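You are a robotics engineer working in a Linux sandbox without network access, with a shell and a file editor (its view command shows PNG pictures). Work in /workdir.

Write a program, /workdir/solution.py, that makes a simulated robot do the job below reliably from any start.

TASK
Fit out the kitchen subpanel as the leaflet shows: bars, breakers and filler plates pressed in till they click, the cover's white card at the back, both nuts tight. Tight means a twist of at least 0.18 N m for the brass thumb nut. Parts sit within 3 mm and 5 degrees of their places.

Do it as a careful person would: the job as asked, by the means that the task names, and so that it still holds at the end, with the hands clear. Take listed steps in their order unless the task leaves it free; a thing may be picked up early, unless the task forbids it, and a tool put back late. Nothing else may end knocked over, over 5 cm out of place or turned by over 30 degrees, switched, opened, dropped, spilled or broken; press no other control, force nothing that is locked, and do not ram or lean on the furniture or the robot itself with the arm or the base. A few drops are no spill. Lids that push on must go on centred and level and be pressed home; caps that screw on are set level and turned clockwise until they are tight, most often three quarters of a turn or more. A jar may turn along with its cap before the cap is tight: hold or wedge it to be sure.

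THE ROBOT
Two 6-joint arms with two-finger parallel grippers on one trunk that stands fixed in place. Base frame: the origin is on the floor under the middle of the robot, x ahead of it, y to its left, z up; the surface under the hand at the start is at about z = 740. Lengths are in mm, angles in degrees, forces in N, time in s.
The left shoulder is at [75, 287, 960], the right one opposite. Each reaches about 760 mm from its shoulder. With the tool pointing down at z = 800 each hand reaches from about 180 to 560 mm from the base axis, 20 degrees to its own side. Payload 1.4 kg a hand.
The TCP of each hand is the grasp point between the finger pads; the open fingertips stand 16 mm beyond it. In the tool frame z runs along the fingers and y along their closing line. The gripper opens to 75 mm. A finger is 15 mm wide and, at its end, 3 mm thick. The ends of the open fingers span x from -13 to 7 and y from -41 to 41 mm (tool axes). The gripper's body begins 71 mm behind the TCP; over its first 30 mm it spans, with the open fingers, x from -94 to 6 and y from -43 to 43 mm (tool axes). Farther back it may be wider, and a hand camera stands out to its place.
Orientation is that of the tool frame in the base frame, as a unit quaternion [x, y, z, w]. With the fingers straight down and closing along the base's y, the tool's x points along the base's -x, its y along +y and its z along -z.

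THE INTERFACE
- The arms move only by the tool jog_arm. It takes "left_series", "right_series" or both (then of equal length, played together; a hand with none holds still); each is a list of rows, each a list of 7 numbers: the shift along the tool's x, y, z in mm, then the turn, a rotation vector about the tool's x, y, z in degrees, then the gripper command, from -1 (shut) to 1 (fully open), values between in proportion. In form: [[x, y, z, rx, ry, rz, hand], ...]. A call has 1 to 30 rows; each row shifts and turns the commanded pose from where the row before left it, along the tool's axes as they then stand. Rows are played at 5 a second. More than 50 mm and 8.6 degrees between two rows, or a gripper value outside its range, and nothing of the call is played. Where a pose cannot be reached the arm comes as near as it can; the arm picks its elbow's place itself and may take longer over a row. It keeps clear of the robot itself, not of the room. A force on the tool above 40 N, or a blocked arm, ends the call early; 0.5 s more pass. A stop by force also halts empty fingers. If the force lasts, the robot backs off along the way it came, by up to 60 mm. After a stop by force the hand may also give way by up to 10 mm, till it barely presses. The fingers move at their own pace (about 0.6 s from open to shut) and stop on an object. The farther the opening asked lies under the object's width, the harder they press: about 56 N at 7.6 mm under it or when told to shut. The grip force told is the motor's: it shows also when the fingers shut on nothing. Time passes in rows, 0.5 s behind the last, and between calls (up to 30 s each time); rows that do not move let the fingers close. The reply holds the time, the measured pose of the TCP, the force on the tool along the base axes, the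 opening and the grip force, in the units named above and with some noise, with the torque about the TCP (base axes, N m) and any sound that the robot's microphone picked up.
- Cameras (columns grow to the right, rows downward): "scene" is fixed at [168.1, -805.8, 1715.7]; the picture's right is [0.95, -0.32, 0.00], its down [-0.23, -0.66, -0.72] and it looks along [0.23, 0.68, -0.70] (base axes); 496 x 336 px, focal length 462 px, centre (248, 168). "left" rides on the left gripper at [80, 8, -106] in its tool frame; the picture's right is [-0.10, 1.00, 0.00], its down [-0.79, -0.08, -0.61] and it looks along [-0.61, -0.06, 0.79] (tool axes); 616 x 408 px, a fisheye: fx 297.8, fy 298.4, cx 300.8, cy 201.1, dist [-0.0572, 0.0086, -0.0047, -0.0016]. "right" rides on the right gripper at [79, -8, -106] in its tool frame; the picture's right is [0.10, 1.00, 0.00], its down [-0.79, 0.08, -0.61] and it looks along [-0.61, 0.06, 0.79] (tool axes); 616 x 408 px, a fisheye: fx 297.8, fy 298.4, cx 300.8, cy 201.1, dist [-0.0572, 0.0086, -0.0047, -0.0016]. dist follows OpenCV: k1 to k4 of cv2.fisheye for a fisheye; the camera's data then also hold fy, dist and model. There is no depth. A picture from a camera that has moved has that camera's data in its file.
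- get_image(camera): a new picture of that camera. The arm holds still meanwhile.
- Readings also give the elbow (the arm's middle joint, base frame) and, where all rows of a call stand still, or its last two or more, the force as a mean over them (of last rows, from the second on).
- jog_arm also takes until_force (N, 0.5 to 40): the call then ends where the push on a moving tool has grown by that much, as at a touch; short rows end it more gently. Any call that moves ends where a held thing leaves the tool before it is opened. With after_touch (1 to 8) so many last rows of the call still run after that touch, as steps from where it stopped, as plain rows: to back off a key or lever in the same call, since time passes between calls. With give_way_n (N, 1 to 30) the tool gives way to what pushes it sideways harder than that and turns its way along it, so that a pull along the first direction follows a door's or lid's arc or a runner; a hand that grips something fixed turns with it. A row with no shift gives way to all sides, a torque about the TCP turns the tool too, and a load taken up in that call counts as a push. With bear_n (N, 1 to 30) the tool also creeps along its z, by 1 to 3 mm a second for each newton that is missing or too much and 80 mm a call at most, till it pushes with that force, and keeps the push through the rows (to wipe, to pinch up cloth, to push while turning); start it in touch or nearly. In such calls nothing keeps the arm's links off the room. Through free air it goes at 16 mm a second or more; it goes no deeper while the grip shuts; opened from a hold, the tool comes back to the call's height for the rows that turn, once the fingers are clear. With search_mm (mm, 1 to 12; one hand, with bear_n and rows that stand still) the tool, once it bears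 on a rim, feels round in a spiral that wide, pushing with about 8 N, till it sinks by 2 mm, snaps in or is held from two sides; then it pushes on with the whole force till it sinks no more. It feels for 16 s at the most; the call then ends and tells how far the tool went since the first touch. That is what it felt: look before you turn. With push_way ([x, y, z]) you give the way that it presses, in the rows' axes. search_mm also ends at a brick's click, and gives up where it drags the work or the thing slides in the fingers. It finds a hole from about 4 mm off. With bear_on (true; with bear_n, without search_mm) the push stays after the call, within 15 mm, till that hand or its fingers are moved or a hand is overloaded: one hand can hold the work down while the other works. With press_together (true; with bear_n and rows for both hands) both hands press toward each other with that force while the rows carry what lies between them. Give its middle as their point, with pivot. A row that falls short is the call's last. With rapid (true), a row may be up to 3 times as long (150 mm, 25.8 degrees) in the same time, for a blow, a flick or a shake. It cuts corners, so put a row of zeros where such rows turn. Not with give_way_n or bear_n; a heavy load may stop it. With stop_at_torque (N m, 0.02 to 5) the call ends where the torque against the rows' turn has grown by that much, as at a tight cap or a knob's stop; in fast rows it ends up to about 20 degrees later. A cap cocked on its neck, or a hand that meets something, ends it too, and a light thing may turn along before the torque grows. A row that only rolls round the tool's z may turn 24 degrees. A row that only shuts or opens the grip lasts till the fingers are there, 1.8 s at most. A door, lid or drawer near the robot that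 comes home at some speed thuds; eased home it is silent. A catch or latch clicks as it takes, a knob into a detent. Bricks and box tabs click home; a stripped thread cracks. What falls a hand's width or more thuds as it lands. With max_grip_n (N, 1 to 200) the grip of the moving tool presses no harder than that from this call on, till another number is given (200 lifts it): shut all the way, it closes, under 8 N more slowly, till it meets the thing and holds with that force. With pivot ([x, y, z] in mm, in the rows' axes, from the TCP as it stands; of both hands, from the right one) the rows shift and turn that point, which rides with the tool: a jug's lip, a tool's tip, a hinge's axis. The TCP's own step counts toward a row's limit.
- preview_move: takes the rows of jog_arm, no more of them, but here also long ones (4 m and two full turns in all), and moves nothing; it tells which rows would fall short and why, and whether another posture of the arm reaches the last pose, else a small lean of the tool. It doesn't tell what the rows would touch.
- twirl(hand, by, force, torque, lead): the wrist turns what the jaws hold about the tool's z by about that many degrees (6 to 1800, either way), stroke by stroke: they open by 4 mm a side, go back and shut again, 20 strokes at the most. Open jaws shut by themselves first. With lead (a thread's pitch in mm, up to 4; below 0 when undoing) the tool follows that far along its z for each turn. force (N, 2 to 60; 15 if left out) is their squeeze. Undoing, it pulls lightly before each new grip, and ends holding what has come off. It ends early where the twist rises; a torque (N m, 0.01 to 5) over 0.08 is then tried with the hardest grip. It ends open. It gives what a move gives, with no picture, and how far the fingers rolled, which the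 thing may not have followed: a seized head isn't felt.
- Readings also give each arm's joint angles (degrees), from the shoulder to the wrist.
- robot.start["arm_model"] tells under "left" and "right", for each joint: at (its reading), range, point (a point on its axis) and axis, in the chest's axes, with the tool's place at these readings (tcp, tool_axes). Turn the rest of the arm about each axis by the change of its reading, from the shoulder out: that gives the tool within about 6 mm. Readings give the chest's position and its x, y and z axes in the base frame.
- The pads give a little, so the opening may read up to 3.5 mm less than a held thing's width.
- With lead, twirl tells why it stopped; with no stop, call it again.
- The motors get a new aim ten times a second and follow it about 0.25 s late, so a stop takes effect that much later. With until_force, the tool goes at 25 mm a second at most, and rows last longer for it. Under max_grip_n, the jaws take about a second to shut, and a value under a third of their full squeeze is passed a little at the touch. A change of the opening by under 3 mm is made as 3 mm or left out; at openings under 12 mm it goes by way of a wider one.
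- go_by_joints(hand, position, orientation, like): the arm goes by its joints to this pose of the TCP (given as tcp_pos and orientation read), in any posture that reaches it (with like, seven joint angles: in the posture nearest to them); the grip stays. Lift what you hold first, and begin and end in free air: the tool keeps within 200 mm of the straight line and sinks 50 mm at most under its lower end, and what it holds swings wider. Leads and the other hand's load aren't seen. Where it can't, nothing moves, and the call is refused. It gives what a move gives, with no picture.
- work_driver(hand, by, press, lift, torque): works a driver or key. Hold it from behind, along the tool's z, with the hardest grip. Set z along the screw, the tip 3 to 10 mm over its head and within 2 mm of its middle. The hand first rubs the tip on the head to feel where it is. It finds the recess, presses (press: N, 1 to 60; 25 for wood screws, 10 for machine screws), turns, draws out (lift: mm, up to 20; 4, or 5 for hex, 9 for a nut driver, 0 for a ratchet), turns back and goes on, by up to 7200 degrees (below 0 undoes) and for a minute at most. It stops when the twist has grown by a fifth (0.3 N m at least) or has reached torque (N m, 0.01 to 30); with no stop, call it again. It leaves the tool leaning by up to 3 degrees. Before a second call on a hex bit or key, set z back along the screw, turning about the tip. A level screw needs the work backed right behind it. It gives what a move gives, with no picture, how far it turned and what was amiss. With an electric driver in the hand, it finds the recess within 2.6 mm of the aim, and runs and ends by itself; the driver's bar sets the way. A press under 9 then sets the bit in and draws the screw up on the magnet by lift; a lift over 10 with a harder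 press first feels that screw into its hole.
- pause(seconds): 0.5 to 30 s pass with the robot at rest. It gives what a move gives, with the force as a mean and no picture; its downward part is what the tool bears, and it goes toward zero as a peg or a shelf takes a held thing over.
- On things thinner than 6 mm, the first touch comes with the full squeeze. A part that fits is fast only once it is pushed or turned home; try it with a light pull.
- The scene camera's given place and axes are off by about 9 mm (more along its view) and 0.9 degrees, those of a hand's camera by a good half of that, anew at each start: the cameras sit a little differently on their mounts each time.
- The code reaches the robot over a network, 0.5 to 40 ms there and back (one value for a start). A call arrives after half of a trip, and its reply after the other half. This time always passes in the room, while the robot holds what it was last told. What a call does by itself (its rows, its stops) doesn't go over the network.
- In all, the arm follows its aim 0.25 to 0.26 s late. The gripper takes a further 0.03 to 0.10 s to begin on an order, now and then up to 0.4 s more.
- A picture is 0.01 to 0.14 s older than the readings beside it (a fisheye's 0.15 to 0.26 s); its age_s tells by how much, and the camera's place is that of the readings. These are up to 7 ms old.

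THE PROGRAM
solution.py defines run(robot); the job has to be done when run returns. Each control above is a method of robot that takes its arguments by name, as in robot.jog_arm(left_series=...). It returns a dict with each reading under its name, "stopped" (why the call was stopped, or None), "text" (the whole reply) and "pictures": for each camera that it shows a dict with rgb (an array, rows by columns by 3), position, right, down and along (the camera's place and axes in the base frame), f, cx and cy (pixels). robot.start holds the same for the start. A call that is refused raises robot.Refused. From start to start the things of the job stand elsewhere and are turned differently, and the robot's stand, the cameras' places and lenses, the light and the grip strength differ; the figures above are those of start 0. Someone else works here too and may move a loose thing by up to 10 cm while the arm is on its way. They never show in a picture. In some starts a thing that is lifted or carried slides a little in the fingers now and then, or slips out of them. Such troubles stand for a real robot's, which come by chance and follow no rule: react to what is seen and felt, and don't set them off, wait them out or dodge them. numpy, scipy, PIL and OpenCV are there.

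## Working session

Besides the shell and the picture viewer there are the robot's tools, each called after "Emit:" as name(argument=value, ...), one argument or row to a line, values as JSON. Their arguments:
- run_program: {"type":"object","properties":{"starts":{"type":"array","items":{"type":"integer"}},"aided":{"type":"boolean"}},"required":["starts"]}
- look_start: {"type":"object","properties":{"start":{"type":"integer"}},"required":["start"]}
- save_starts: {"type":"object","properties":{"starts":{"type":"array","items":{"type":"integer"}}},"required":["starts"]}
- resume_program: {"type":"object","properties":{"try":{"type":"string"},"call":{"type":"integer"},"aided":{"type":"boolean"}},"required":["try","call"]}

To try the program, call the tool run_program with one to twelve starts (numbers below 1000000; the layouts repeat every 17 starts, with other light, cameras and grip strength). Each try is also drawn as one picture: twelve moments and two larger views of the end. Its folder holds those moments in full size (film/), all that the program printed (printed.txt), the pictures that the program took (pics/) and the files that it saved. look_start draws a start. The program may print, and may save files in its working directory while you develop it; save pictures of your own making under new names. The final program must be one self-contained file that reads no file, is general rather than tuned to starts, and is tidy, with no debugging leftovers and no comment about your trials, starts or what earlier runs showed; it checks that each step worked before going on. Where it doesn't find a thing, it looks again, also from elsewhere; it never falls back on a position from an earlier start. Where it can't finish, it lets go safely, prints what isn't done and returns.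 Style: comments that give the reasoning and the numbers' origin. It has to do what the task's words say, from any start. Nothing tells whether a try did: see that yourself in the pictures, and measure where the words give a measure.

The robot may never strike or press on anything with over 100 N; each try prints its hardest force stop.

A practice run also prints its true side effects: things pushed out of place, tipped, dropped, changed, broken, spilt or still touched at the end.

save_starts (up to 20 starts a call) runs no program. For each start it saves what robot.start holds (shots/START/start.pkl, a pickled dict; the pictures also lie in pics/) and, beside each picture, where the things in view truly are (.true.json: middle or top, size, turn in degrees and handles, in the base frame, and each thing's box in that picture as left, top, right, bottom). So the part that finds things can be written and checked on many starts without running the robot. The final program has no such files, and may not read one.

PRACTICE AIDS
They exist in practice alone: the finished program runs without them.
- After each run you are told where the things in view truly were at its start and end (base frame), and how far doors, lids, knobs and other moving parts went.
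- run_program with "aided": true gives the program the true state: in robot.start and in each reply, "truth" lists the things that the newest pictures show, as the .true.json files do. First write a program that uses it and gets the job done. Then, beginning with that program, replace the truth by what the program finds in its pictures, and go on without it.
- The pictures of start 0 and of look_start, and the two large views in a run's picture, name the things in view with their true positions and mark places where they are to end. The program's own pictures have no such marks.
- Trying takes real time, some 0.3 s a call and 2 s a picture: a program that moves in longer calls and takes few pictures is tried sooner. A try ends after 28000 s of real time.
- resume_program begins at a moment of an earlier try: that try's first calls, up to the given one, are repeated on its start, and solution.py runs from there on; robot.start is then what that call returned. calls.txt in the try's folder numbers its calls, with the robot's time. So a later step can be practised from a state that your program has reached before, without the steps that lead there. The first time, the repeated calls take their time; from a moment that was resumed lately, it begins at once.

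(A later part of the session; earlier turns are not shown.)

```bash
cd /workdir; cat src/90_job.py
```

```text
# ---------------------------------------------------------------------------------------------
# The job
# ---------------------------------------------------------------------------------------------

# A part's place in the enclosure's frame, and heights over it (mm): where the part is clear of its
# neighbours, where it is 4 mm clear of its own pins, stab or studs, and where it rests once it has found them.
Seat = collections.namedtuple("Seat", "name pose clear hover rests clicks")
COVER_TOP = RIM + 2.5
# The slots as the leaflet shows them; the double breaker takes 1 and 2.
BREAKER_SLOTS = {1.5: "black", 3: "red", 4: "red", 5: "yellow", 7: "blue", 8: "green", 9: "blue"}
FILLER_SLOTS = (6, 10)
NUT_RESTS = 5.5  # height at which a nut meets its stud's thread, whose pitch is 1 mm
STROKE_STEP = 7.5  # degrees by which a nut is turned in one row; the limit is 8.6


def leaflet_steps(way):
    """The seats, step by step; way (1 or -1) is the direction in which the row of breakers grows."""
    def slot(number, height):
        return shift((number - 5.5) * SLOT_PITCH, 0, height)

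    return [
        [Seat(name, shift(0, y, 4), 26, 12, 1.3, True) for name, y in (("neutral bar", 66), ("ground bar", -66))],
        [Seat(BREAKER_SLOTS[number] + " breaker", slot(number, 8.5), 72, 13, 1.3, True)
         for number in sorted(BREAKER_SLOTS)[::way]],
        [Seat("cover", shift(z=RIM), 34, 20, 0, False)],
        [Seat("nut", shift(*k * STUD, COVER_TOP), 31, 17, NUT_RESTS, False) for k in (-1, 1)],
        [Seat("filler", slot(number, COVER_TOP - 7), 32, 18, 1.3, True) for number in FILLER_SLOTS],
    ]


class Fitter(Handler):
    def offset(self, thing, place):
        """How far a part's foot is at most to the side of its place in the enclosure, and how high it is over it."""
        foot = np.vstack([thing.shape.middle, thing.shape.corners[thing.shape.corners[:, Z] < 0.5]])
        off = carry(inverse(self.enclosure.pose) @ thing.pose, foot) - carry(place, foot)
        return np.linalg.norm(off[1:, :2], axis=1).max(), off[0, Z]

    def over(self, arm, place, height, aside=0):
        """The tool's pose that holds the part so high over its place."""
        return self.enclosure.pose @ shift(aside, 0, height) @ place @ inverse(arm.held.local)

    def line_up(self, arm, place, hover):
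        """Come down in stairs, correcting at each: friction lets a small move land true only while the arm sinks."""
        for slack in np.linspace(1.3, 2.4, 12):  # the parts' lead-ins take 2 mm
            height = self.offset(arm.held, place)[1]
            if height < hover + 1:
                height = hover + 22
                arm.line(self.over(arm, place, height))
            height = np.clip(height - 4, hover - 1, hover + 9)
            arm.line(self.over(arm, place, height))
            self.check(arm, self.panel)
            aside, height = self.offset(arm.held, place)
            # The cover's holes have no lead-in, so it mustn't drift on the last stretch.
            if aside < slack and (height < hover + 2.5 or arm.held is not self.cover):
                return

    def insert(self, arm, seat, place):
        """Set the held part on its seat. A light push lets its lead-in find the way; only then comes the firm one."""
        thing, hover = arm.held, seat.hover
        # Breakers stand 1.4 mm apart. One comes down 4 mm from its neighbour; between two, it is lined up over them.
        apart = [other.local[X, 3] - place[X, 3] for other in self.named("breaker") if other.parent is self.enclosure]
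        sides = [np.sign(x) for x in apart if abs(x) < 30 and seat.name.endswith("breaker")]
        aside, hover = -4 * sum(sides), 62 if len(sides) == 2 else seat.hover
        self.travel(arm, self.over(arm, place, seat.clear, aside))
        self.check(arm, self.panel)
        if seat.name == "nut":  # being round, it would swivel in a light grip as it touches down
            arm.set_opening(0, FULL_GRIP)
        arm.line(self.over(arm, place, seat.clear, aside))
        self.check(arm, self.panel)
        if aside:
            arm.home_in(self.over(arm, place, seat.clear - 4, aside), 2.5, 1)
            arm.line(self.over(arm, place, hover + 12, aside))
            self.check(arm, self.panel)
        arm.clicked = False
        # What is seen may be a millimetre off, so further tries aim a little to each side.
        for x, y in ((0, 0), (0, 0), (1.3, 0), (-1.3, 0), (0, 1.3), (0, -1.3)):
            aim = shift(x, y) @ place
            self.line_up(arm, aim, hover)
            arm.follow([self.over(arm, aim, seat.rests - 10)], 5)  # 10 mm too deep makes a push of about 4 N
            self.belief.loosen(self.panel, self.panel.sliding(0.3))
            self.check(arm, self.panel)
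            aside, height = self.offset(thing, place)
            arm.ease()
            # Clips take up to 25 N. A part that is two degrees aslant doesn't click, so the second push rocks it.
            for force, rock in ((24, 0), (30, 2.5)):
                if seat.clicks and not arm.clicked and aside < 4 and height < seat.rests + 6:
                    arm.press(force, rock)
                    self.belief.loosen(self.panel, self.panel.sliding(force / 30))
            if seat.name == "filler" and not arm.clicked and self.offset(thing, place)[1] < seat.rests + 1.2:
                self.check(arm, self.panel)
                if np.less(self.offset(thing, place), (2.5, seat.rests + 1.2)).all():
                    self.let_go(arm, self.enclosure)
                    self.thumb(arm, place @ shift(y=-4, z=thing.shape.high[Z]))
            if not arm.held or (arm.clicked if seat.clicks else aside < 4 and height < seat.rests + 4):
                return self.leave_seated(arm, thing, seat, place)
            arm.line(shift(z=hover + 18 - height) @ arm.pose)
        return False

    def thumb(self, arm, spot):
        """Press on a spot of the panel with the shut fingertips. Out of the grip, a part is free to lie down flat."""
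        tips = np.array(list(itertools.product(FINGER[0, 1:3], (-2.7, 2.7), [FINGER_TIP]))) @ arm.pose[:3, :3].T
        lowest = np.average(tips, 0, np.exp(tips[:, Z].min() - tips[:, Z]))
        hand = make_pose(arm.pose[:3, :3], -lowest)

        def tool(height):
            return shift(*carry(self.enclosure.pose @ spot, (0, 0, height))) @ hand

        arm.line(tool(30))
        arm.set_opening(0)
        for force in (24, 32):
            if not arm.clicked:
                arm.line(tool(24))
                for height in (16, 12):  # the breakers' handles stand 10 mm higher
                    self.check(arm, self.panel)
                    arm.line(tool(height))
                arm.follow([tool(-6)], 5)
                arm.ease()
                arm.press(force, 0)

    def leave_seated(self, arm, thing, seat, place):
        """Let go and look. A click vouches for a part; any other counts as loose again unless it is seen to sit."""
        if arm.held:
            self.let_go(arm, self.enclosure)
        place = place @ shift(z=0 if seat.clicks else seat.rests)
        thing.put(place, self.enclosure, spread(0.4, np.degrees(0.5 / thing.shape.radius)))
        arm.line(shift(z=30) @ arm.pose)
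        self.rise(arm)
        fit = self.look(arm)[thing]
        if not arm.clicked if seat.clicks else fit.size > 20 and fit.match < 0.35:
            thing.hand_over(None, thing.sliding(3))
            self.lost.add(thing)
        return True

    def longest_stroke(self, nut):
        """The arm, and the tool's poses round a nut (in the enclosure's frame), that turn it the farthest clockwise."""
        terrain, yaws, table = Terrain(self.known(nut)), np.arange(360, 0, -STROKE_STEP), grasps("nut")
        closed = np.full(len(yaws), NUT_WIDTH)
        # It keeps 4 degrees from the joints' limits if that leaves a stroke of 100 degrees; else any stroke has to do.
        for room, shortest in ((4, 14), (2.5, 4)):
            options = []
            for grasp in table.pose[(table.family == 0) & (table.pose[:, Z, Z] < -0.6)]:
                tools = shift(*nut.local[:2, 3], COVER_TOP) @ turn(Z, yaws) @ grasp
                free = terrain.crowding(self.enclosure.pose @ tools, closed, closed + GAPE, 3) < np.inf
                for arm in self.arms.values():
                    fine = free & (strain(arm, self.enclosure.pose @ tools, NUT_RESTS, room) < np.inf)
                    runs = np.cumprod([np.roll(fine, -k) for k in range(len(yaws) - 1)], 0).sum(0)
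                    if runs.max() >= shortest:  # an upright hand and a deep grip count too
                        merit = runs.max() - 10 * grasp[Z, Z] - grasp[Z, 3] / 3
                        options.append((merit, arm, np.roll(tools, -runs.argmax(), 0)[:min(runs.max(), 28)]))
            if options:
                return max(options, key=lambda option: option[0])[1:]
        raise Setback("a stud is out of reach")

    def tighten(self, nut):
        """Turn it stroke by stroke till it is down on the cover and the twist has grown to 0.3 N m."""
        arm, stroke = self.longest_stroke(nut)

        def tools(lift=0):
            return list(self.enclosure.pose @ shift(z=lift + max(nut.local[Z, 3] - COVER_TOP, 0)) @ stroke)

        self.rise(arm)
        arm.set_opening(NUT_WIDTH + GAPE, wait=False)
        self.travel(arm, tools()[0])
        self.check(arm, self.panel)
        self.descend(arm, lambda height: tools(height)[0], 18, self.panel)
        stops = 0
        for _ in range(int(3600 / (STROKE_STEP * (len(stroke) - 1))) + 4):  # six turns bring it down; ten are allowed
            arm.set_opening(0)
            if abs(arm.opening + 0.5 - NUT_WIDTH) > 3:
                arm.set_opening(NUT_WIDTH + GAPE)
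                raise Setback("the fingers didn't close on the nut as expected")
            stops = 0 if arm.follow(tools()[1:], may_stop=True, stop_at_torque=0.3) else stops + 1
            arm.set_opening(NUT_WIDTH + GAPE)
            reached = np.argmin([gap(arm.pose, tool)[1] for tool in tools()])
            nut.local = shift(z=-min(STROKE_STEP * reached / 360, max(nut.local[Z, 3] - COVER_TOP, 0))) @ nut.local
            self.belief.loosen(nut, spread([0, 0, 0.3], 0))
            self.belief.loosen(self.panel, self.panel.sliding(0.5))
            self.check(arm, self.panel)
            # One stop may be a snag. Tight is what stops the next stroke too, within its first 60 degrees.
            if stops > 1 and reached <= 8 and nut.local[Z, 3] < COVER_TOP + 2:
                return
            arm.follow(tools()[reached::-1])
            arm.home_in(tools()[0], 2, 1)
        raise Setback("the nut doesn't get tight")

    def next_hop(self, thing, seat, failures):
        router = Router(self, thing, failures)
        hop = router.hop_to_seat(self.enclosure.pose @ seat.pose @ thing.kind.sameness, seat.clear - 14)
        if hop is None and thing.name.endswith("bar") and thing.pose[Z, Z] < 0.5:
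            hop = router.hop_upright()
        return hop

    def advance(self, thing, hop, seat, failures):
        """Do the next half of a hop: take the part, or bring it. A grasp that fails gets dearer for the next plan."""
        arm = hop.arm
        if thing.parent is None:
            failures[arm, hop.family] += 1
            taken = self.take(thing, hop, self.things if failures["change"] < 2 else [thing])
            failures[arm, hop.family] -= 0.7 if taken else 1
            failures["change"] += not taken
            failures[arm, -1] = 0
        elif hop.final:
            places = seat.pose @ thing.kind.sameness
            place = min(places, key=lambda place: gap(self.enclosure.pose @ place, hop.target)[1])
            if not self.insert(arm, seat, place):
                failures[arm, -1] = 1
                raise Setback("it doesn't go home")
        else:
            self.set_down(arm, hop.target)

    def choose_part(self, seat, failures):
        """The part for a seat, with its next hop: the one in hand, else the nearest loose one that can be brought."""
        held = [arm.held for arm in self.arms.values() if arm.held]
        loose = [thing for thing in self.named(seat.name) if thing.parent is None and thing not in self.lost]
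        for thing in held or sorted(loose, key=lambda thing: np.linalg.norm(thing.middle - self.enclosure.middle)):
            if thing.name == seat.name and (hop := self.next_hop(thing, seat, failures)):
                return thing, hop
        failures["plan"] += 1
        for thing in held:
            self.put_back(thing.parent)
        for thing in () if held else loose:  # perhaps it was misjudged from afar
            self.lost.add(thing)
            self.find_in(thing, self.views_of(thing.middle))
        if not loose + held and failures["plan"] == 1:
            self.survey()
        raise Setback(f"no way to bring a {seat.name} to its place")

    def occupant(self, seat):
        return next((thing for thing in self.named(seat.name) if thing.parent is self.enclosure
                     and np.linalg.norm((thing.local - seat.pose)[:2, 3]) < 9), None)

    def install(self, seat, failures):
        """One step toward getting the seat its part; tells whether that is done."""
        if not self.occupant(seat):
            self.advance(*self.choose_part(seat, failures), seat, failures)
        thing = self.occupant(seat)
        if thing and seat.name == "nut":
            self.tighten(thing)
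        if thing is self.cover:
            thing.hand_over(None, 0)
            self.enclosure.hand_over(thing, 0)
        return thing is not None

    def within_easy_reach(self, seat):
        """Whether some grasp gets a part to the seat with a lean of 30 degrees at most and room in the joints."""
        goals = self.enclosure.pose @ seat.pose @ KINDS[seat.name].sameness[:2]
        tools = (goals[:, None] @ grasps(seat.name).pose).reshape(-1, 4, 4)
        upright = tools[tools[:, Z, Z] < -0.86]
        return any(np.isfinite(strain(arm, upright, seat.clear, 3)).any() for arm in self.arms.values())

    def plan_pull(self, arm):
        """Where the shut fingers can hook behind a wall (in the enclosure's frame), and how far they can pull."""
        enclosure, terrain = self.enclosure, Terrain(self.known())
        around = Terrain([other for other in self.known() if other.root is not enclosure])
        outward, foot = unit((enclosure.middle - arm.base[:3, 3])[:2]), carry(enclosure.pose, skin(enclosure.shape))
        # The fingers' flat front starts 6 mm from the wall and reaches 25 mm below its rim.
        walls = enclosure.shape.high[[X, Y, X, Y]]
        hooks = turn(Z, [0, 90, 180, 270]) @ shift(14 - walls, 0, RIM - 25 + FINGER_TIP) @ DOWN
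        hooks = sorted(hooks, key=lambda hook: (enclosure.pose @ hook)[:2, X] @ outward)
        for hook, length in itertools.product(hooks, (45, 35, 25, 15)):
            tools, way = enclosure.pose @ hook @ shift([0, length + 6]), (enclosure.pose @ hook)[:3, X] * (1, 1, 0)
            if (way[:2] @ outward < -0.4 and around.clearance(foot + length * way, around.ROOMY) > -2
                    and strain(arm, tools).max() + terrain.crowding(tools[:1], np.zeros(1), np.zeros(1))[0] < np.inf):
                return hook, length
        return None, 0

    def draw_near(self, seats, failures):
        """If a seat is far off, pull the open enclosure a little nearer; tells whether that is done with."""
        enclosure, arm = self.enclosure, self.nearest_arm(self.enclosure.middle)
        if self.panel is not enclosure or failures["pull"] > 1 or all(map(self.within_easy_reach, seats)):
            return True
        hook, length = self.plan_pull(arm)
        if not length:
            return True
        failures["pull"] += 1
        self.rise(arm)
        arm.set_opening(0, wait=False)
        self.travel(arm, enclosure.pose @ hook)
        self.check(arm, enclosure)
        self.descend(arm, lambda height: shift(z=height) @ enclosure.pose @ hook, 32, enclosure)
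        start = enclosure.pose @ hook
        end, way = start @ shift(length + 6), start[:3, X] * (1, 1, 0)
        for _ in range(6):  # the wrist gives way by 6 mm for each newton, and each further move adds to the pull
            if gap(arm.pose, end)[0] < 6 or not arm.follow([end], 5, may_stop=True):
                break
        arm.ease()
        enclosure.local = shift(*max((arm.pose - start)[:3, 3] @ way - 6, 0) * way) @ enclosure.local
        self.belief.loosen(enclosure, enclosure.sliding(5))
        arm.line(shift(z=40) @ enclosure.pose @ hook)
        self.rise(arm)
        self.look(arm)
        arm.set_opening(75)
        return False

    def shut_in(self, thing):
        """Whether the panel, once its cover is on, would keep both hands from a loose thing close behind it."""
        if thing in self.lost or np.abs(carry(inverse(self.enclosure.pose), thing.middle)[:2]).max() > 300:
            return False
        router = Router(self, thing, collections.Counter())
        router.terrain = Terrain([Body(self.cover.shape, self.enclosure.pose @ shift(z=RIM + 5))])
        return np.isinf(router.costs_at(thing.pose, router.margins, 15)).all()

    def fetch(self, thing, failures):
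        """One step toward bringing out a thing that would be shut in; tells whether that is done."""
        if thing.parent is None and not self.shut_in(thing):
            return True
        hop = Router(self, thing, failures).hop_into_the_open()
        if hop is None:
            raise Setback(f"no way to fetch the {thing.name}")
        self.advance(thing, hop, None, failures)
        return False

    def work(self):
        """Gives the seats that are left empty. Within a step the order is free, so a hemmed-in part may wait."""
        self.insist(self.survey)
        if self.lost & {self.enclosure, self.cover}:
            return sum(leaflet_steps(1), [])
        for thing in self.named("nut") + self.named("filler"):
            self.persist(functools.partial(self.fetch, thing), 3)
        outward = self.enclosure.middle - self.nearest_arm(self.enclosure.middle).base[:3, 3]
        steps = leaflet_steps(1 if outward[:2] @ self.enclosure.pose[:2, X] > 0 else -1)
        while steps:
            for patience in (3, 6):
                self.persist(functools.partial(self.draw_near, sum(steps, [])), 1)
                steps[0] = [seat for seat in steps[0]
                            if not self.persist(functools.partial(self.install, seat), patience)]
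            if steps[0]:
                break
            steps.pop(0)
        return sum(steps, [])


def run(robot):
    fitter = Fitter(robot)
    missing = fitter.work()
    for arm in fitter.arms.values():
        fitter.insist(fitter.park, arm)
    print("Not done: " + ", ".join(seat.name for seat in missing) if missing else "The subpanel is fitted out.")
```

```bash
cd /workdir; cat src/85_handle.py src/60_arm.py
```

```text
# ---------------------------------------------------------------------------------------------
# Moving about, looking for things, taking and leaving them
# ---------------------------------------------------------------------------------------------

CRUISE = 850.0  # the lowest point of hand and load travels this high; the tallest parts stand up to 822
# The left hand's views of the bench, mirrored for the right: heading and distance from the shoulder, roll, lean.
SURVEY = [(-45, 330, 0, 5), (-35, 370, 80, 20), (-20, 420, 0, -20), (-10, 300, 0, 5), (-15, 370, -80, 20),
          (20, 370, 80, 20), (30, 330, 0, 5)]


def posture(arm, direction, distance, roll=0, lean=0, height=0):
    side = SIDES[arm.side]
    place = arm.base @ turn(Z, side * direction) @ shift(distance, 0, height)
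    return place @ turn(Z, side * roll) @ turn(Y, lean) @ DOWN


class Handler(World):
    def __init__(self, robot):
        super().__init__(robot)
        self.active = set(self.arms.values())  # the arms that are not parked
        self.sought = set()  # lost things that have been looked for in vain

    # ----- free moves

    def raised(self, arm, tool):
        return arm.drawn_in(shift(z=max(CRUISE - carry(tool, arm.outline())[:, Z].min(), 0)) @ tool)

    def rise(self, arm):
        top = self.raised(arm, arm.pose)
        lift = top[Z, 3] - arm.pose[Z, 3]
        if lift > 12:
            arm.follow([shift(z=0.4 * lift) @ arm.pose, top])

    def swing(self, arm, tool):
        """Go up, and over to above this pose, by the first of ever wider detours that is clear."""
        self.rise(arm)
        terrain, outline = Terrain([thing for thing in self.known() if thing.root is not arm.held]), arm.outline()[::3]
        ends, routes = [arm.pose, self.raised(arm, tool)], []
        for up, back in ((0, 0), (50, 0), (40, 70), (100, 70), (60, 140), (60, -60)):
            vias = [shift(*back * unit(arm.base[:2, 3] - end[:2, 3]), up) @ end for end in ends if up]
            angles = arm.swing_angles(vias + ends[1:], 25 if arm.held is self.cover else 44)
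            clear = terrain.clearance(carry(arm.rough_poses(angles), outline), terrain.WIDE)
            routes.append((min(clear.min() - min(clear[0], clear[-1], 20) + 5, 0), angles))
            if routes[-1][0] == 0:
                break
        path = tool_pose(arm.base, max(routes, key=lambda route: route[0])[1])
        arm.play([*path[1:], *4 * [path[-1]]])  # after a long swing the arm needs a second to settle

    def park(self, arm):
        if arm in self.active:
            self.swing(arm, posture(arm, 30, 260))
            self.active.discard(arm)

    def travel(self, arm, tool):
        for other in self.active - {arm}:
            self.park(other)
        self.active.add(arm)
        self.swing(arm, tool)

    # ----- finding things

    def tour(self, arm, scatter=0.0):
        views, random = [], np.random.default_rng(round(10 * scatter))
        for values in SURVEY[:: -1 if arm not in self.active else 1]:
            varied = values + scatter * random.uniform(-1, 1, 4) * (10, 30, 25, 10)
            self.travel(arm, posture(arm, *varied, height=-40 * scatter))
            views.append(arm.picture())
        return views

    def survey(self):
        """Look over the whole bench with both hands, and again from other places while anything is missing."""
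        for scatter in (0, 0.7, 1):
            views = []
            for arm in self.arms.values():
                if not arm.held:
                    views += self.tour(arm, scatter)
                    if arm.mount is arm.given_mount:
                        arm.find_mount(views[-4:])
            if self.enclosure.local is None:
                self.locate_first(views)
            for thing in self.things:
                if thing in self.lost and self.enclosure.local is not None:
                    self.find_in(thing, views)
            if not self.lost - {self.carrier, *self.named("leaflet")} and (scatter or not self.lost):
                break
        self.sought = set(self.lost)

    def find_in(self, thing, views):
        if thing is self.carrier and self.locate_carrier(views):
            return True
        floors = (0, BOARD) if thing.local is None else (0, BOARD, BOARD, RIM)  # what was dropped may lie on the panel
        return self.locate(thing, views, TABLE + np.array(floors))

    def views_of(self, point):
        """Three views of a place from about 300 mm. A loaded hand keeps its bearing, so as not to swing the load."""
        arm, views = self.nearest_arm(point), []
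        out = point - arm.base[:3, 3]
        if arm.held:
            tools = [turn(Z, angle) @ inverse(arm.base) @ self.raised(arm, arm.pose) for angle in (0, 10, -10)]
            tools = [shift(z=50) @ arm.base @ tool for tool in tools]
        else:
            lean = np.clip((np.linalg.norm(out[:2]) - 480) / 7, 0, 30)
            tools = turn(Z, heading(out)) @ turn(Y, -lean) @ turn(Z, [-60, 0, 60]) @ DOWN
            tools = shift(*point[:2], TABLE) @ tools @ shift(40, 0, -180)
        for tool in tools:
            self.travel(arm, tool)
            self.look(arm, 400)
            views.append(self.view)
        return views

    def nearest_arm(self, point):
        return min(self.arms.values(), key=lambda arm: (not arm.held, np.linalg.norm(point - arm.base[:3, 3])))

    def recover(self):
        """Find what has newly been lost: near where it was last, else anywhere on the bench."""
        self.sought &= self.lost
        for thing in self.known():
            if thing in self.lost - self.sought:
                views = self.views_of(thing.middle)
                for other in self.known():
                    if other in self.lost:
                        self.find_in(other, views)
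        if self.lost - self.sought - {self.carrier, *self.named("leaflet")}:
            self.survey()
        self.sought = set(self.lost)

    def check(self, arm, needed):
        """Look, and give up the present step if the thing that it needs has been moved."""
        self.look(arm)
        if needed in self.lost:
            raise Setback(f"the {needed.name} isn't where it was")

    # ----- taking and leaving

    def descend(self, arm, tool, clear, needed=None):
        """From above down to the pose that tool gives for a height of 0. The aim is mended where all is clear."""
        for height in clear + np.array([8, 4, 0]):
            arm.line(tool(height))
            self.check(arm, needed)
            if np.linalg.norm((arm.pose - tool(height))[:2, 3]) < 3:
                break
        arm.line(tool(5))
        arm.line(tool(0))
        if arm.home_in(tool(0), 1.6, 2) > (12 if arm.held else 5):  # a part may be left a little off, or let drop
            raise Setback("the hand didn't get down")

    def take(self, thing, hop, heeded):
        """Pick the thing up. Gives False, with nothing touched, if a close look shows that it has shifted,
        or that one of the heeded things is gone, which may now be in the way."""
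        arm, planned = hop.arm, thing.pose
        self.rise(arm)
        arm.set_opening(hop.opening, wait=False)
        self.travel(arm, planned @ hop.approach)
        self.belief.loosen(thing, thing.sliding(1.0))
        self.look(arm)
        if not thing.kind.large:
            self.reconsider(thing)
            self.settle(thing)
        shifted = np.greater(gap(planned @ hop.approach, thing.pose @ hop.approach), (6, 8)).any()
        if shifted or set(heeded) & (self.lost - self.sought):
            return False
        tip = carry(thing.pose @ hop.approach, (0, 0, FINGER_TIP))
        depth, back = carry(thing.pose, thing.shape.corners)[:, Z].max() - tip[Z], -(thing.pose @ hop.approach)[:2, Z]

        def tool(height):
            # A leaning hand keeps back till the last 7 mm, lest a fingertip land on a shoulder of the part.
            return shift(*min(height, 7) * back, height) @ thing.pose @ hop.approach

        self.descend(arm, tool, depth + 6, thing)
        # Closing, the pads centre the part and lay it along them; in their own plane it stays as it was.
        step = step_of(inverse(arm.pose) @ thing.pose @ hop.grasp, (0, 0, 10)) * (1, 0, 1, 0, 1, 0)
        skew = gap(hop.grasp, hop.approach)[1]
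        arm.set_opening(0, FULL_GRIP if thing.kind.large else LIGHT_GRIP)
        width = arm.opening
        if width < 4 or abs(width + 0.3 - hop.width) > 5 + skew / 5:
            self.belief.loosen(thing, thing.sliding(3))
            arm.set_opening(hop.opening)
            raise Setback(f"the fingers closed to {width:.0f} mm on the {thing.name}, not {hop.width:.0f}")
        arm.held, arm.taken_at, thing.as_gripped = thing, arm.pose, None
        thing.put(nudge(step, (0, 0, 10)) @ inverse(hop.grasp), arm, spread(skew / 6, skew / 4))
        self.belief.loosen(thing, thing.sliding(2 if thing.kind.large else 0.9))
        self.rise(arm)
        self.look(arm)
        if skew > 5 or self.fit(self.view, thing, thing.pose, thing.sliding(0.5)).match < 0.35:
            self.reconsider(thing)
            thing.as_gripped = thing.local
        return True

    def let_go(self, arm, parent=None):
        thing, arm.held = arm.held, None
        thing.hand_over(parent, spread(1, np.degrees(1.5 / thing.shape.radius)))
        if parent is None:  # it falls onto its nearest stable face, and its middle swings aside as it does
            rest = thing.nearest_rest()
            swing = 8 * np.linalg.norm(thing.pose[:2, :3] @ rest[Z, :3])
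            self.belief.loosen(thing, thing.doubt_in(shift(*thing.middle), spread([swing, swing, 100], [20, 20, 0])))
            thing.lay(rest, self.ground(thing))
            self.belief.loosen(thing, spread(0.7, np.degrees(1 / thing.shape.radius)))
        arm.set_opening(arm.opening + GAPE)

    def ride_down(self, arm):
        """A held bar stands on the edge of one end. The other rides down on the lower finger as the fingers open,
        and slides off it as the hand tips forward and backs away."""
        thing, grasp, pose = arm.held, inverse(arm.held.local), arm.held.pose
        raised, lower, slope = np.sign(pose[Z, X]), -np.sign(arm.pose[Z, Y]), np.degrees(np.arcsin(pose[Z, X]))
        end = raised * thing.shape.high[X]
        flat = shift(*carry(pose, (-end, 0, 0))) @ turn(Z, heading(pose[:3, X])) @ shift(end)
        tip = carry(grasp, (0, lower * arm.opening / 2, FINGER_TIP))
        hand = shift(*-tip) @ grasp @ shift(y=lower * (arm.opening - 50) / 2)  # as seen from the lower fingertip
        arm.held = None
        thing.hand_over(None, 0)
        thing.put(flat, None, thing.sliding(4))
        arm.set_opening(50, wait=False)
        tools = np.array([flat @ shift(*tip + (raised * back, 0, 4)) @ turn(Y, -slope - raised * tipped) @ hand
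                          for back, tipped in ((0, 0), (22, 25))])
        room = Terrain(self.known(thing)).clearance(carry(tools, arm.outline()), Terrain.TIGHT)
        arm.follow(list(shift(z=np.maximum(-room, 0)) @ tools), 10)

    def set_down(self, arm, spot):
        thing = arm.held
        self.travel(arm, spot @ inverse(thing.local))
        self.look(arm)
        self.descend(arm, lambda height: shift(z=height - 1) @ spot @ inverse(thing.local), 16)
        arm.ease()
        if thing.kind.lean(spot) > 20:
            self.ride_down(arm)
        else:
            self.let_go(arm)
        arm.line(arm.pose @ shift(z=-20))
        self.rise(arm)
        self.look(arm)
        if thing in self.lost and not thing.kind.large:
            self.reconsider(thing)
        self.settle(thing)

    def put_back(self, arm):
        """Leave the held part where it was taken. Should it have turned in the hand, the soft arm gives way."""
        if arm.held:
            self.travel(arm, arm.taken_at)
            arm.line(shift(z=25) @ arm.taken_at)
            arm.follow([shift(z=-2) @ arm.taken_at], 6, may_stop=True)
            arm.ease()
            self.lost.add(arm.held)
            self.let_go(arm)
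            self.rise(arm)

    # ----- carrying on after setbacks

    def note(self, setback):
        print(f"Setback: {setback}")
        for arm in self.arms.values():
            if arm.held and arm.opening < 4:
                self.lost.add(arm.held)
                self.insist(self.let_go, arm, tries=1)

    def insist(self, action, *arguments, tries=3):
        for _ in range(tries):
            try:
                return action(*arguments)
            except Setback as setback:
                self.note(setback)

    def persist(self, step, patience):
        """Repeat a step till it tells that it is done, or till it has met so many setbacks; then empty the hands."""
        failures = collections.Counter()
        for _ in range(30):
            try:
                if self.panel in self.lost or not any(arm.held for arm in self.arms.values()):
                    self.recover()
                if self.panel in self.lost:
                    self.sought.discard(self.panel)
                    patience -= 3
                    raise Setback("the panel isn't found")
                if step(failures):
                    return True
            except Setback as setback:
                self.note(setback)
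                patience -= 1
                if patience < 0:
                    break
        for arm in self.arms.values():
            self.insist(self.put_back, arm)
        return False


# ---------------------------------------------------------------------------------------------
# The arms
# ---------------------------------------------------------------------------------------------

# The motors' readings miss the true joint angles by an offset, by play in the gears and by sag under
# gravity; the arm's base and the hand are a little off too. The sizes of these errors come from
# fitting this model to camera poses seen in pictures, which it then gives to 1 mm and 0.2 degrees.
OFFSETS, LOOSE, SAG, BASE, HAND = (slice(6 * k, 6 * k + 6) for k in range(5))
PLAY = np.array([0.08, 0.07, 0.12, 0.15, 0.15, 0.15])  # degrees
ARM_DOUBT = np.r_[[0.8, 1.0, 1.0, 2.5, 2.0, 3.5], PLAY, [0, 0.05, 0.15, 0.4, 0.4, 0],
                  [9, 6, 7], np.radians([0.4, 1.0, 0]), [0.7, 0.7, 0.7], np.radians([0.3, 0.3, 0])]
USUAL_SAG = (0, 0, 0.1, 0.6, 0.6, 0)  # degrees for each N m
LINK_MASSES = (0.0, 1.2, 1.0, 0.35, 0.35, 0.7)  # kg, rough: they only scale the sag
LINK_MIDDLES = ((0, 0, 0), (0, 0, 132), (122, 0, 30), (0, 0, 0), (0, 0, 0), (-4, 0, -56))
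STIFFNESS = np.array([80, 80, 80, 10, 10, 10])  # of the joints, N m to the radian, measured by pushing on the bench
FULL_GRIP, LIGHT_GRIP = 200, 20  # N; what slips from a hard grip is shot across the bench, so parts are carried lightly


class Setback(Exception):
    """A step did not go as planned. The part is then looked at, and planned for, anew."""


class Arm:
    """One arm: its errors as far as they are known, and its moves, given as true poses of the tool."""

    def __init__(self, robot, side, belief):
        self.robot, self.side, self.belief, self.base = robot, side, belief, arm_base(side)
        s = SIDES[side]  # the camera's place in the tool frame, from the robot's description
        axes = [[-0.0975 * s, -0.787, -0.6093], [0.9952, -0.0777 * s, -0.0592 * s], [-0.0008 * s, -0.612, 0.7908]]
        self.mount = self.given_mount = make_pose(Rotation.from_matrix(axes).as_matrix(), (79.6, 7.9 * s, -105.7))
        self.bench_colour, self.pictures_taken = BENCH_COLOUR.copy(), 0
        self.held, self.taken_at, self.grip, self.clicked = None, None, 1.0, False
        self.errors, self.angles = np.zeros(len(ARM_DOUBT)), None
        self.errors[SAG] = USUAL_SAG
        belief.join(self, np.diag(ARM_DOUBT**2))
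        self.take_reading(robot.start)
        self.aim = self.read  # where the last row was meant to end

    # ----- where it truly is

    def torques(self, frames):
        """Gravity's torque on each joint, N m."""
        points = np.array([carry(frame, middle) for frame, middle in zip(frames, LINK_MIDDLES)])
        weights = np.outer(LINK_MASSES, (0, 0, -9.81e-3))
        return np.array([np.cross(points[k:] - frame[:3, 3], weights[k:]).sum(0) @ frame[:3, axis]
                         for k, (frame, axis) in enumerate(zip(frames, JOINT_AXES))])

    def true_pose(self, read):
        angles, errors = joint_angles(self.base, read), self.errors
        sag = errors[SAG] * self.torques(joint_frames(self.base, angles))
        angles = angles + errors[OFFSETS] + errors[LOOSE] + sag
        return tool_pose(self.base @ nudge(errors[BASE]), angles) @ nudge(errors[HAND])

    @property
    def pose(self):
        if self.known_pose is None:
            self.known_pose = self.true_pose(self.read)
        return self.known_pose

    def correct(self, step):
        self.errors = self.errors + step
        self.known_pose = None

    def twist_rows(self, about):
        frames = joint_frames(self.base, self.angles + self.errors[OFFSETS])
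        joints = np.radians([twist_map(frame, about)[:, 3 + axis] for frame, axis in zip(frames, JOINT_AXES)]).T
        return self.belief.rows(self, np.hstack([
            joints, joints, joints * self.torques(frames), twist_map(self.base, about), twist_map(self.pose, about)]))

    def take_reading(self, reply):
        self.opening = reply[self.side + "_grip_width"]
        axes = Rotation.from_quat(reply[self.side + "_orientation"]).as_matrix()
        self.stand_at(make_pose(axes, reply[self.side + "_tcp_pos"]))

    def stand_at(self, read):
        """The play of each joint that has moved is drawn anew, and the model drifts a little."""
        angles = joint_angles(self.base, read)
        moved = np.abs(angles - (angles if self.angles is None else self.angles))
        keep, noise = np.ones(len(self.errors)), np.zeros(len(self.errors))
        keep[LOOSE] = np.exp(-moved / 2)
        noise[LOOSE], noise[OFFSETS] = PLAY**2 * (1 - keep[LOOSE] ** 2), 0.005**2 * moved
        self.belief.redefine(self, self.belief.rows(self, np.diag(keep)), np.diag(noise))
        self.errors, self.read, self.angles, self.known_pose = self.errors * keep, read, angles, None

    def doubt_more(self):
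        self.belief.loosen(self, np.diag(np.isin(np.arange(len(self.errors)), np.r_[LOOSE]) * 0.5**2))

    def recall(self, read):
        """Think the arm back to an earlier reading, or forward to the present one."""
        if gap(self.read, read)[0] > 0.5:
            self.stand_at(read)

    def reading_for(self, pose):
        """What the motors have to read for the tool to be truly at this pose."""
        read = within_reach(self.base, pose @ inverse(self.pose) @ self.read)
        for _ in range(3):
            read = within_reach(self.base, read @ inverse(self.true_pose(read)) @ pose)
        return read

    def motor_angles(self, poses, longest=np.inf):
        """The same as joint angles, roughly (to half a degree) but for many poses at once."""
        return joint_angles(self.base @ nudge(self.errors[BASE]), poses, longest) - self.errors[OFFSETS]

    def rough_poses(self, angles):
        """The inverse of motor_angles."""
        return tool_pose(self.base @ nudge(self.errors[BASE]), angles + self.errors[OFFSETS])

    def drawn_in(self, pose):
        """The pose, brought so near that the elbow is bent by 25 degrees: a straighter one crawls and sways."""
        return self.rough_poses(self.motor_angles(pose, 504))

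    # ----- its camera

    def learn_bench_colour(self, features):
        """The bench fills much of every picture: follow the commonest colour near the last estimate."""
        colour = self.bench_colour
        for _ in range(4):
            bench = features[(np.abs(features - colour) < (0.06, 0.06, 1.0)).all(1)]
            if len(bench) < 1500:
                return
            colour = np.append(np.median(bench[:, :2], 0), np.percentile(bench[:, 2], 60))
        self.pictures_taken += 1
        self.bench_colour += (colour - self.bench_colour) / min(self.pictures_taken, 8)

    def picture(self):
        return View(self.robot.get_image(camera=self.side)["pictures"][self.side], self)

    def find_mount(self, views):
        """The camera sits some 4 mm and 0.3 degrees off its given place; the fingers' outline tells how."""
        half = views[0].opening / 2
        shape = Shape([(stuff, corners + (0, sign * half, 0))
                       for sign in (-1, 1) for stuff, corners in finger_solids(sign)], 1.5)
        rows = np.linalg.inv(twist_map(shift(*shape.middle), self.mount[:3, 3]))
        cover = rows @ spread(3.7, 0.3) @ rows.T

        def outline(edges):
            points = shape.points[edges.samples]
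            return (edges.materials == ANY).any(0) & (points[:, Z] > np.where(points[:, X] > 0, -42, -29))

        body = Body(shape, inverse(self.given_mount))
        best = max((Fit(view, body, [], cover, outline) for view in views), key=lambda fit: fit.match * fit.size)
        body.pose = body.pose @ nudge(best.step, shape.middle)
        fits = [Fit(view, body, [], cover / 100, outline) for view in views]
        stiffness = np.linalg.inv(cover)
        step = np.linalg.solve(stiffness + sum(fit.information for fit in fits),
                               sum(fit.pull for fit in fits) - stiffness @ best.step)
        self.mount = inverse(body.pose @ nudge(step, shape.middle))

    # ----- its moves

    def play(self, path, start=None, may_stop=False, **options):
        """Play poses, as the motors read them, one to a row if the row's limits allow. Tells whether all were played.

        Rows are steps of the command. Counted from the present reading, they make up for the arm's lag as well.
        """
        path = [self.read if start is None else start, *path]
        path[1:] = [pose for a, b in zip(path, path[1:]) for pose in between(a, b, 48, 8.4)]
        steps = [step_of(inverse(a) @ b) for a, b in zip(path, path[1:])]
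        rows = [[*step[:3].tolist(), *np.degrees(step[3:]).tolist(), self.grip] for step in steps]
        for first in range(0, len(rows), 30):
            try:
                reply = self.robot.jog_arm(**{self.side + "_series": rows[first:first + 30]}, **options)
            except self.robot.Refused as refusal:
                raise Setback(f"a move was refused: {refusal}") from None
            self.take_reading(reply)
            self.aim = self.read if reply["stopped"] else path[min(first + 30, len(rows))]
            for sound in re.findall(r"\b(?:snap|pop)\b", reply["text"]):  # a part clicks in, or is pulled out
                self.clicked = sound == "snap"
            if self.held and self.opening < 4:
                raise Setback(f"the {self.held.name} slipped out of the fingers")
            if reply["stopped"] and not may_stop:
                raise Setback(reply["stopped"])
            if reply["stopped"]:
                return False
        return True

    def wait(self, rows, **options):
        return self.play([self.aim] * rows, self.aim, True, **options)

    def follow(self, poses, mm=25.0, **options):
        """Move the tool through these true poses, straight from one to the next."""
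        path = [self.reading_for(pose) for a, b in zip([self.pose, *poses], poses) for pose in between(a, b, mm, 7.6)]
        return self.play(path + 2 * path[-1:], **options)  # still rows, since pictures are a quarter second old

    def line(self, pose, mm=25.0):
        self.follow([pose], mm)

    def home_in(self, pose, tolerance, tries=3):
        """The soft joints leave the tool up to 5 mm off; each further move takes out most of what is left."""
        for _ in range(tries):
            if np.less(gap(self.pose, pose), (tolerance, 1.5)).all():
                break
            self.line(pose)
        return gap(self.pose, pose)[0]

    def swing_angles(self, poses, mm):
        """Joint angles, row by row, that turn evenly from pose to pose, which stays within reach all the way."""
        rows = [self.angles]
        for pose in poses:
            start, end = rows[-1], joint_angles(self.base, self.reading_for(pose))
            tools = tool_pose(self.base, np.linspace(start, end, 21))
            largest = np.max([gap(a, b) for a, b in zip(tools, tools[1:])], 0)
            rows += list(np.linspace(start, end, int(20 * max(largest / (mm, mm / 5.6))) + 2)[1:])
        return np.array(rows)

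    def set_opening(self, opening, squeeze=FULL_GRIP, wait=True):
        self.grip = float(np.clip(opening / 37.5 - 1, -1, 1))
        # A jolt as the fingers meet or leave a part may stop them once.
        if wait and not any(self.wait(1, max_grip_n=squeeze) for _ in range(2)):
            raise Setback("the fingers are stopped by force")

    def ease(self):
        """Bring the command back to where the tool has got to, so that it bears on nothing."""
        self.play([self.read] * 2, self.aim, True)

    def press(self, force, rock):
        """Push the held part, or else the fingertips, straight down with that force, rocking by so many degrees.

        The joints are springs. Each is aimed past its place by the torque that the push asks of it, which
        leaves no force to the side; a command that simply lay deeper would shove the enclosure about.
        """
        frames = joint_frames(self.base, self.angles)
        about = carry(self.read, carry(self.held.local, self.held.shape.middle) if self.held else (0, 0, FINGER_TIP))
        levers = np.array([twist_map(frame, about)[Z, 3 + axis] for frame, axis in zip(frames, JOINT_AXES)]) / 1000
        shares = np.r_[np.linspace(0.3, 1, 8), np.ones(12 if rock else 3), 0.7, 0.4, 0.15, 0, 0]
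        angles = self.angles - np.degrees(np.outer(shares, force * levers / STIFFNESS))
        axes = turn(Z, 45 * np.arange(len(shares)))[:, :3, X] * np.radians(rock) * (shares[:, None] == 1)
        path = nudge(np.c_[0 * axes, axes], about) @ tool_pose(self.base, np.clip(angles, JOINT_LOW, JOINT_HIGH))
        self.play(list(path), self.aim, True, max_grip_n=FULL_GRIP)

    def outline(self):
        """Points on the hand and its load, in the tool's frame."""
        openings = np.array([[self.opening, 37.5 * (self.grip + 1)]])  # as it is, and as it has been told to become
        points = [skin(PALM, 500), finger_points(np.eye(4)[None], openings)[0]]
        return np.vstack(points + [carry(self.held.local, skin(self.held.shape))] if self.held else points)
```

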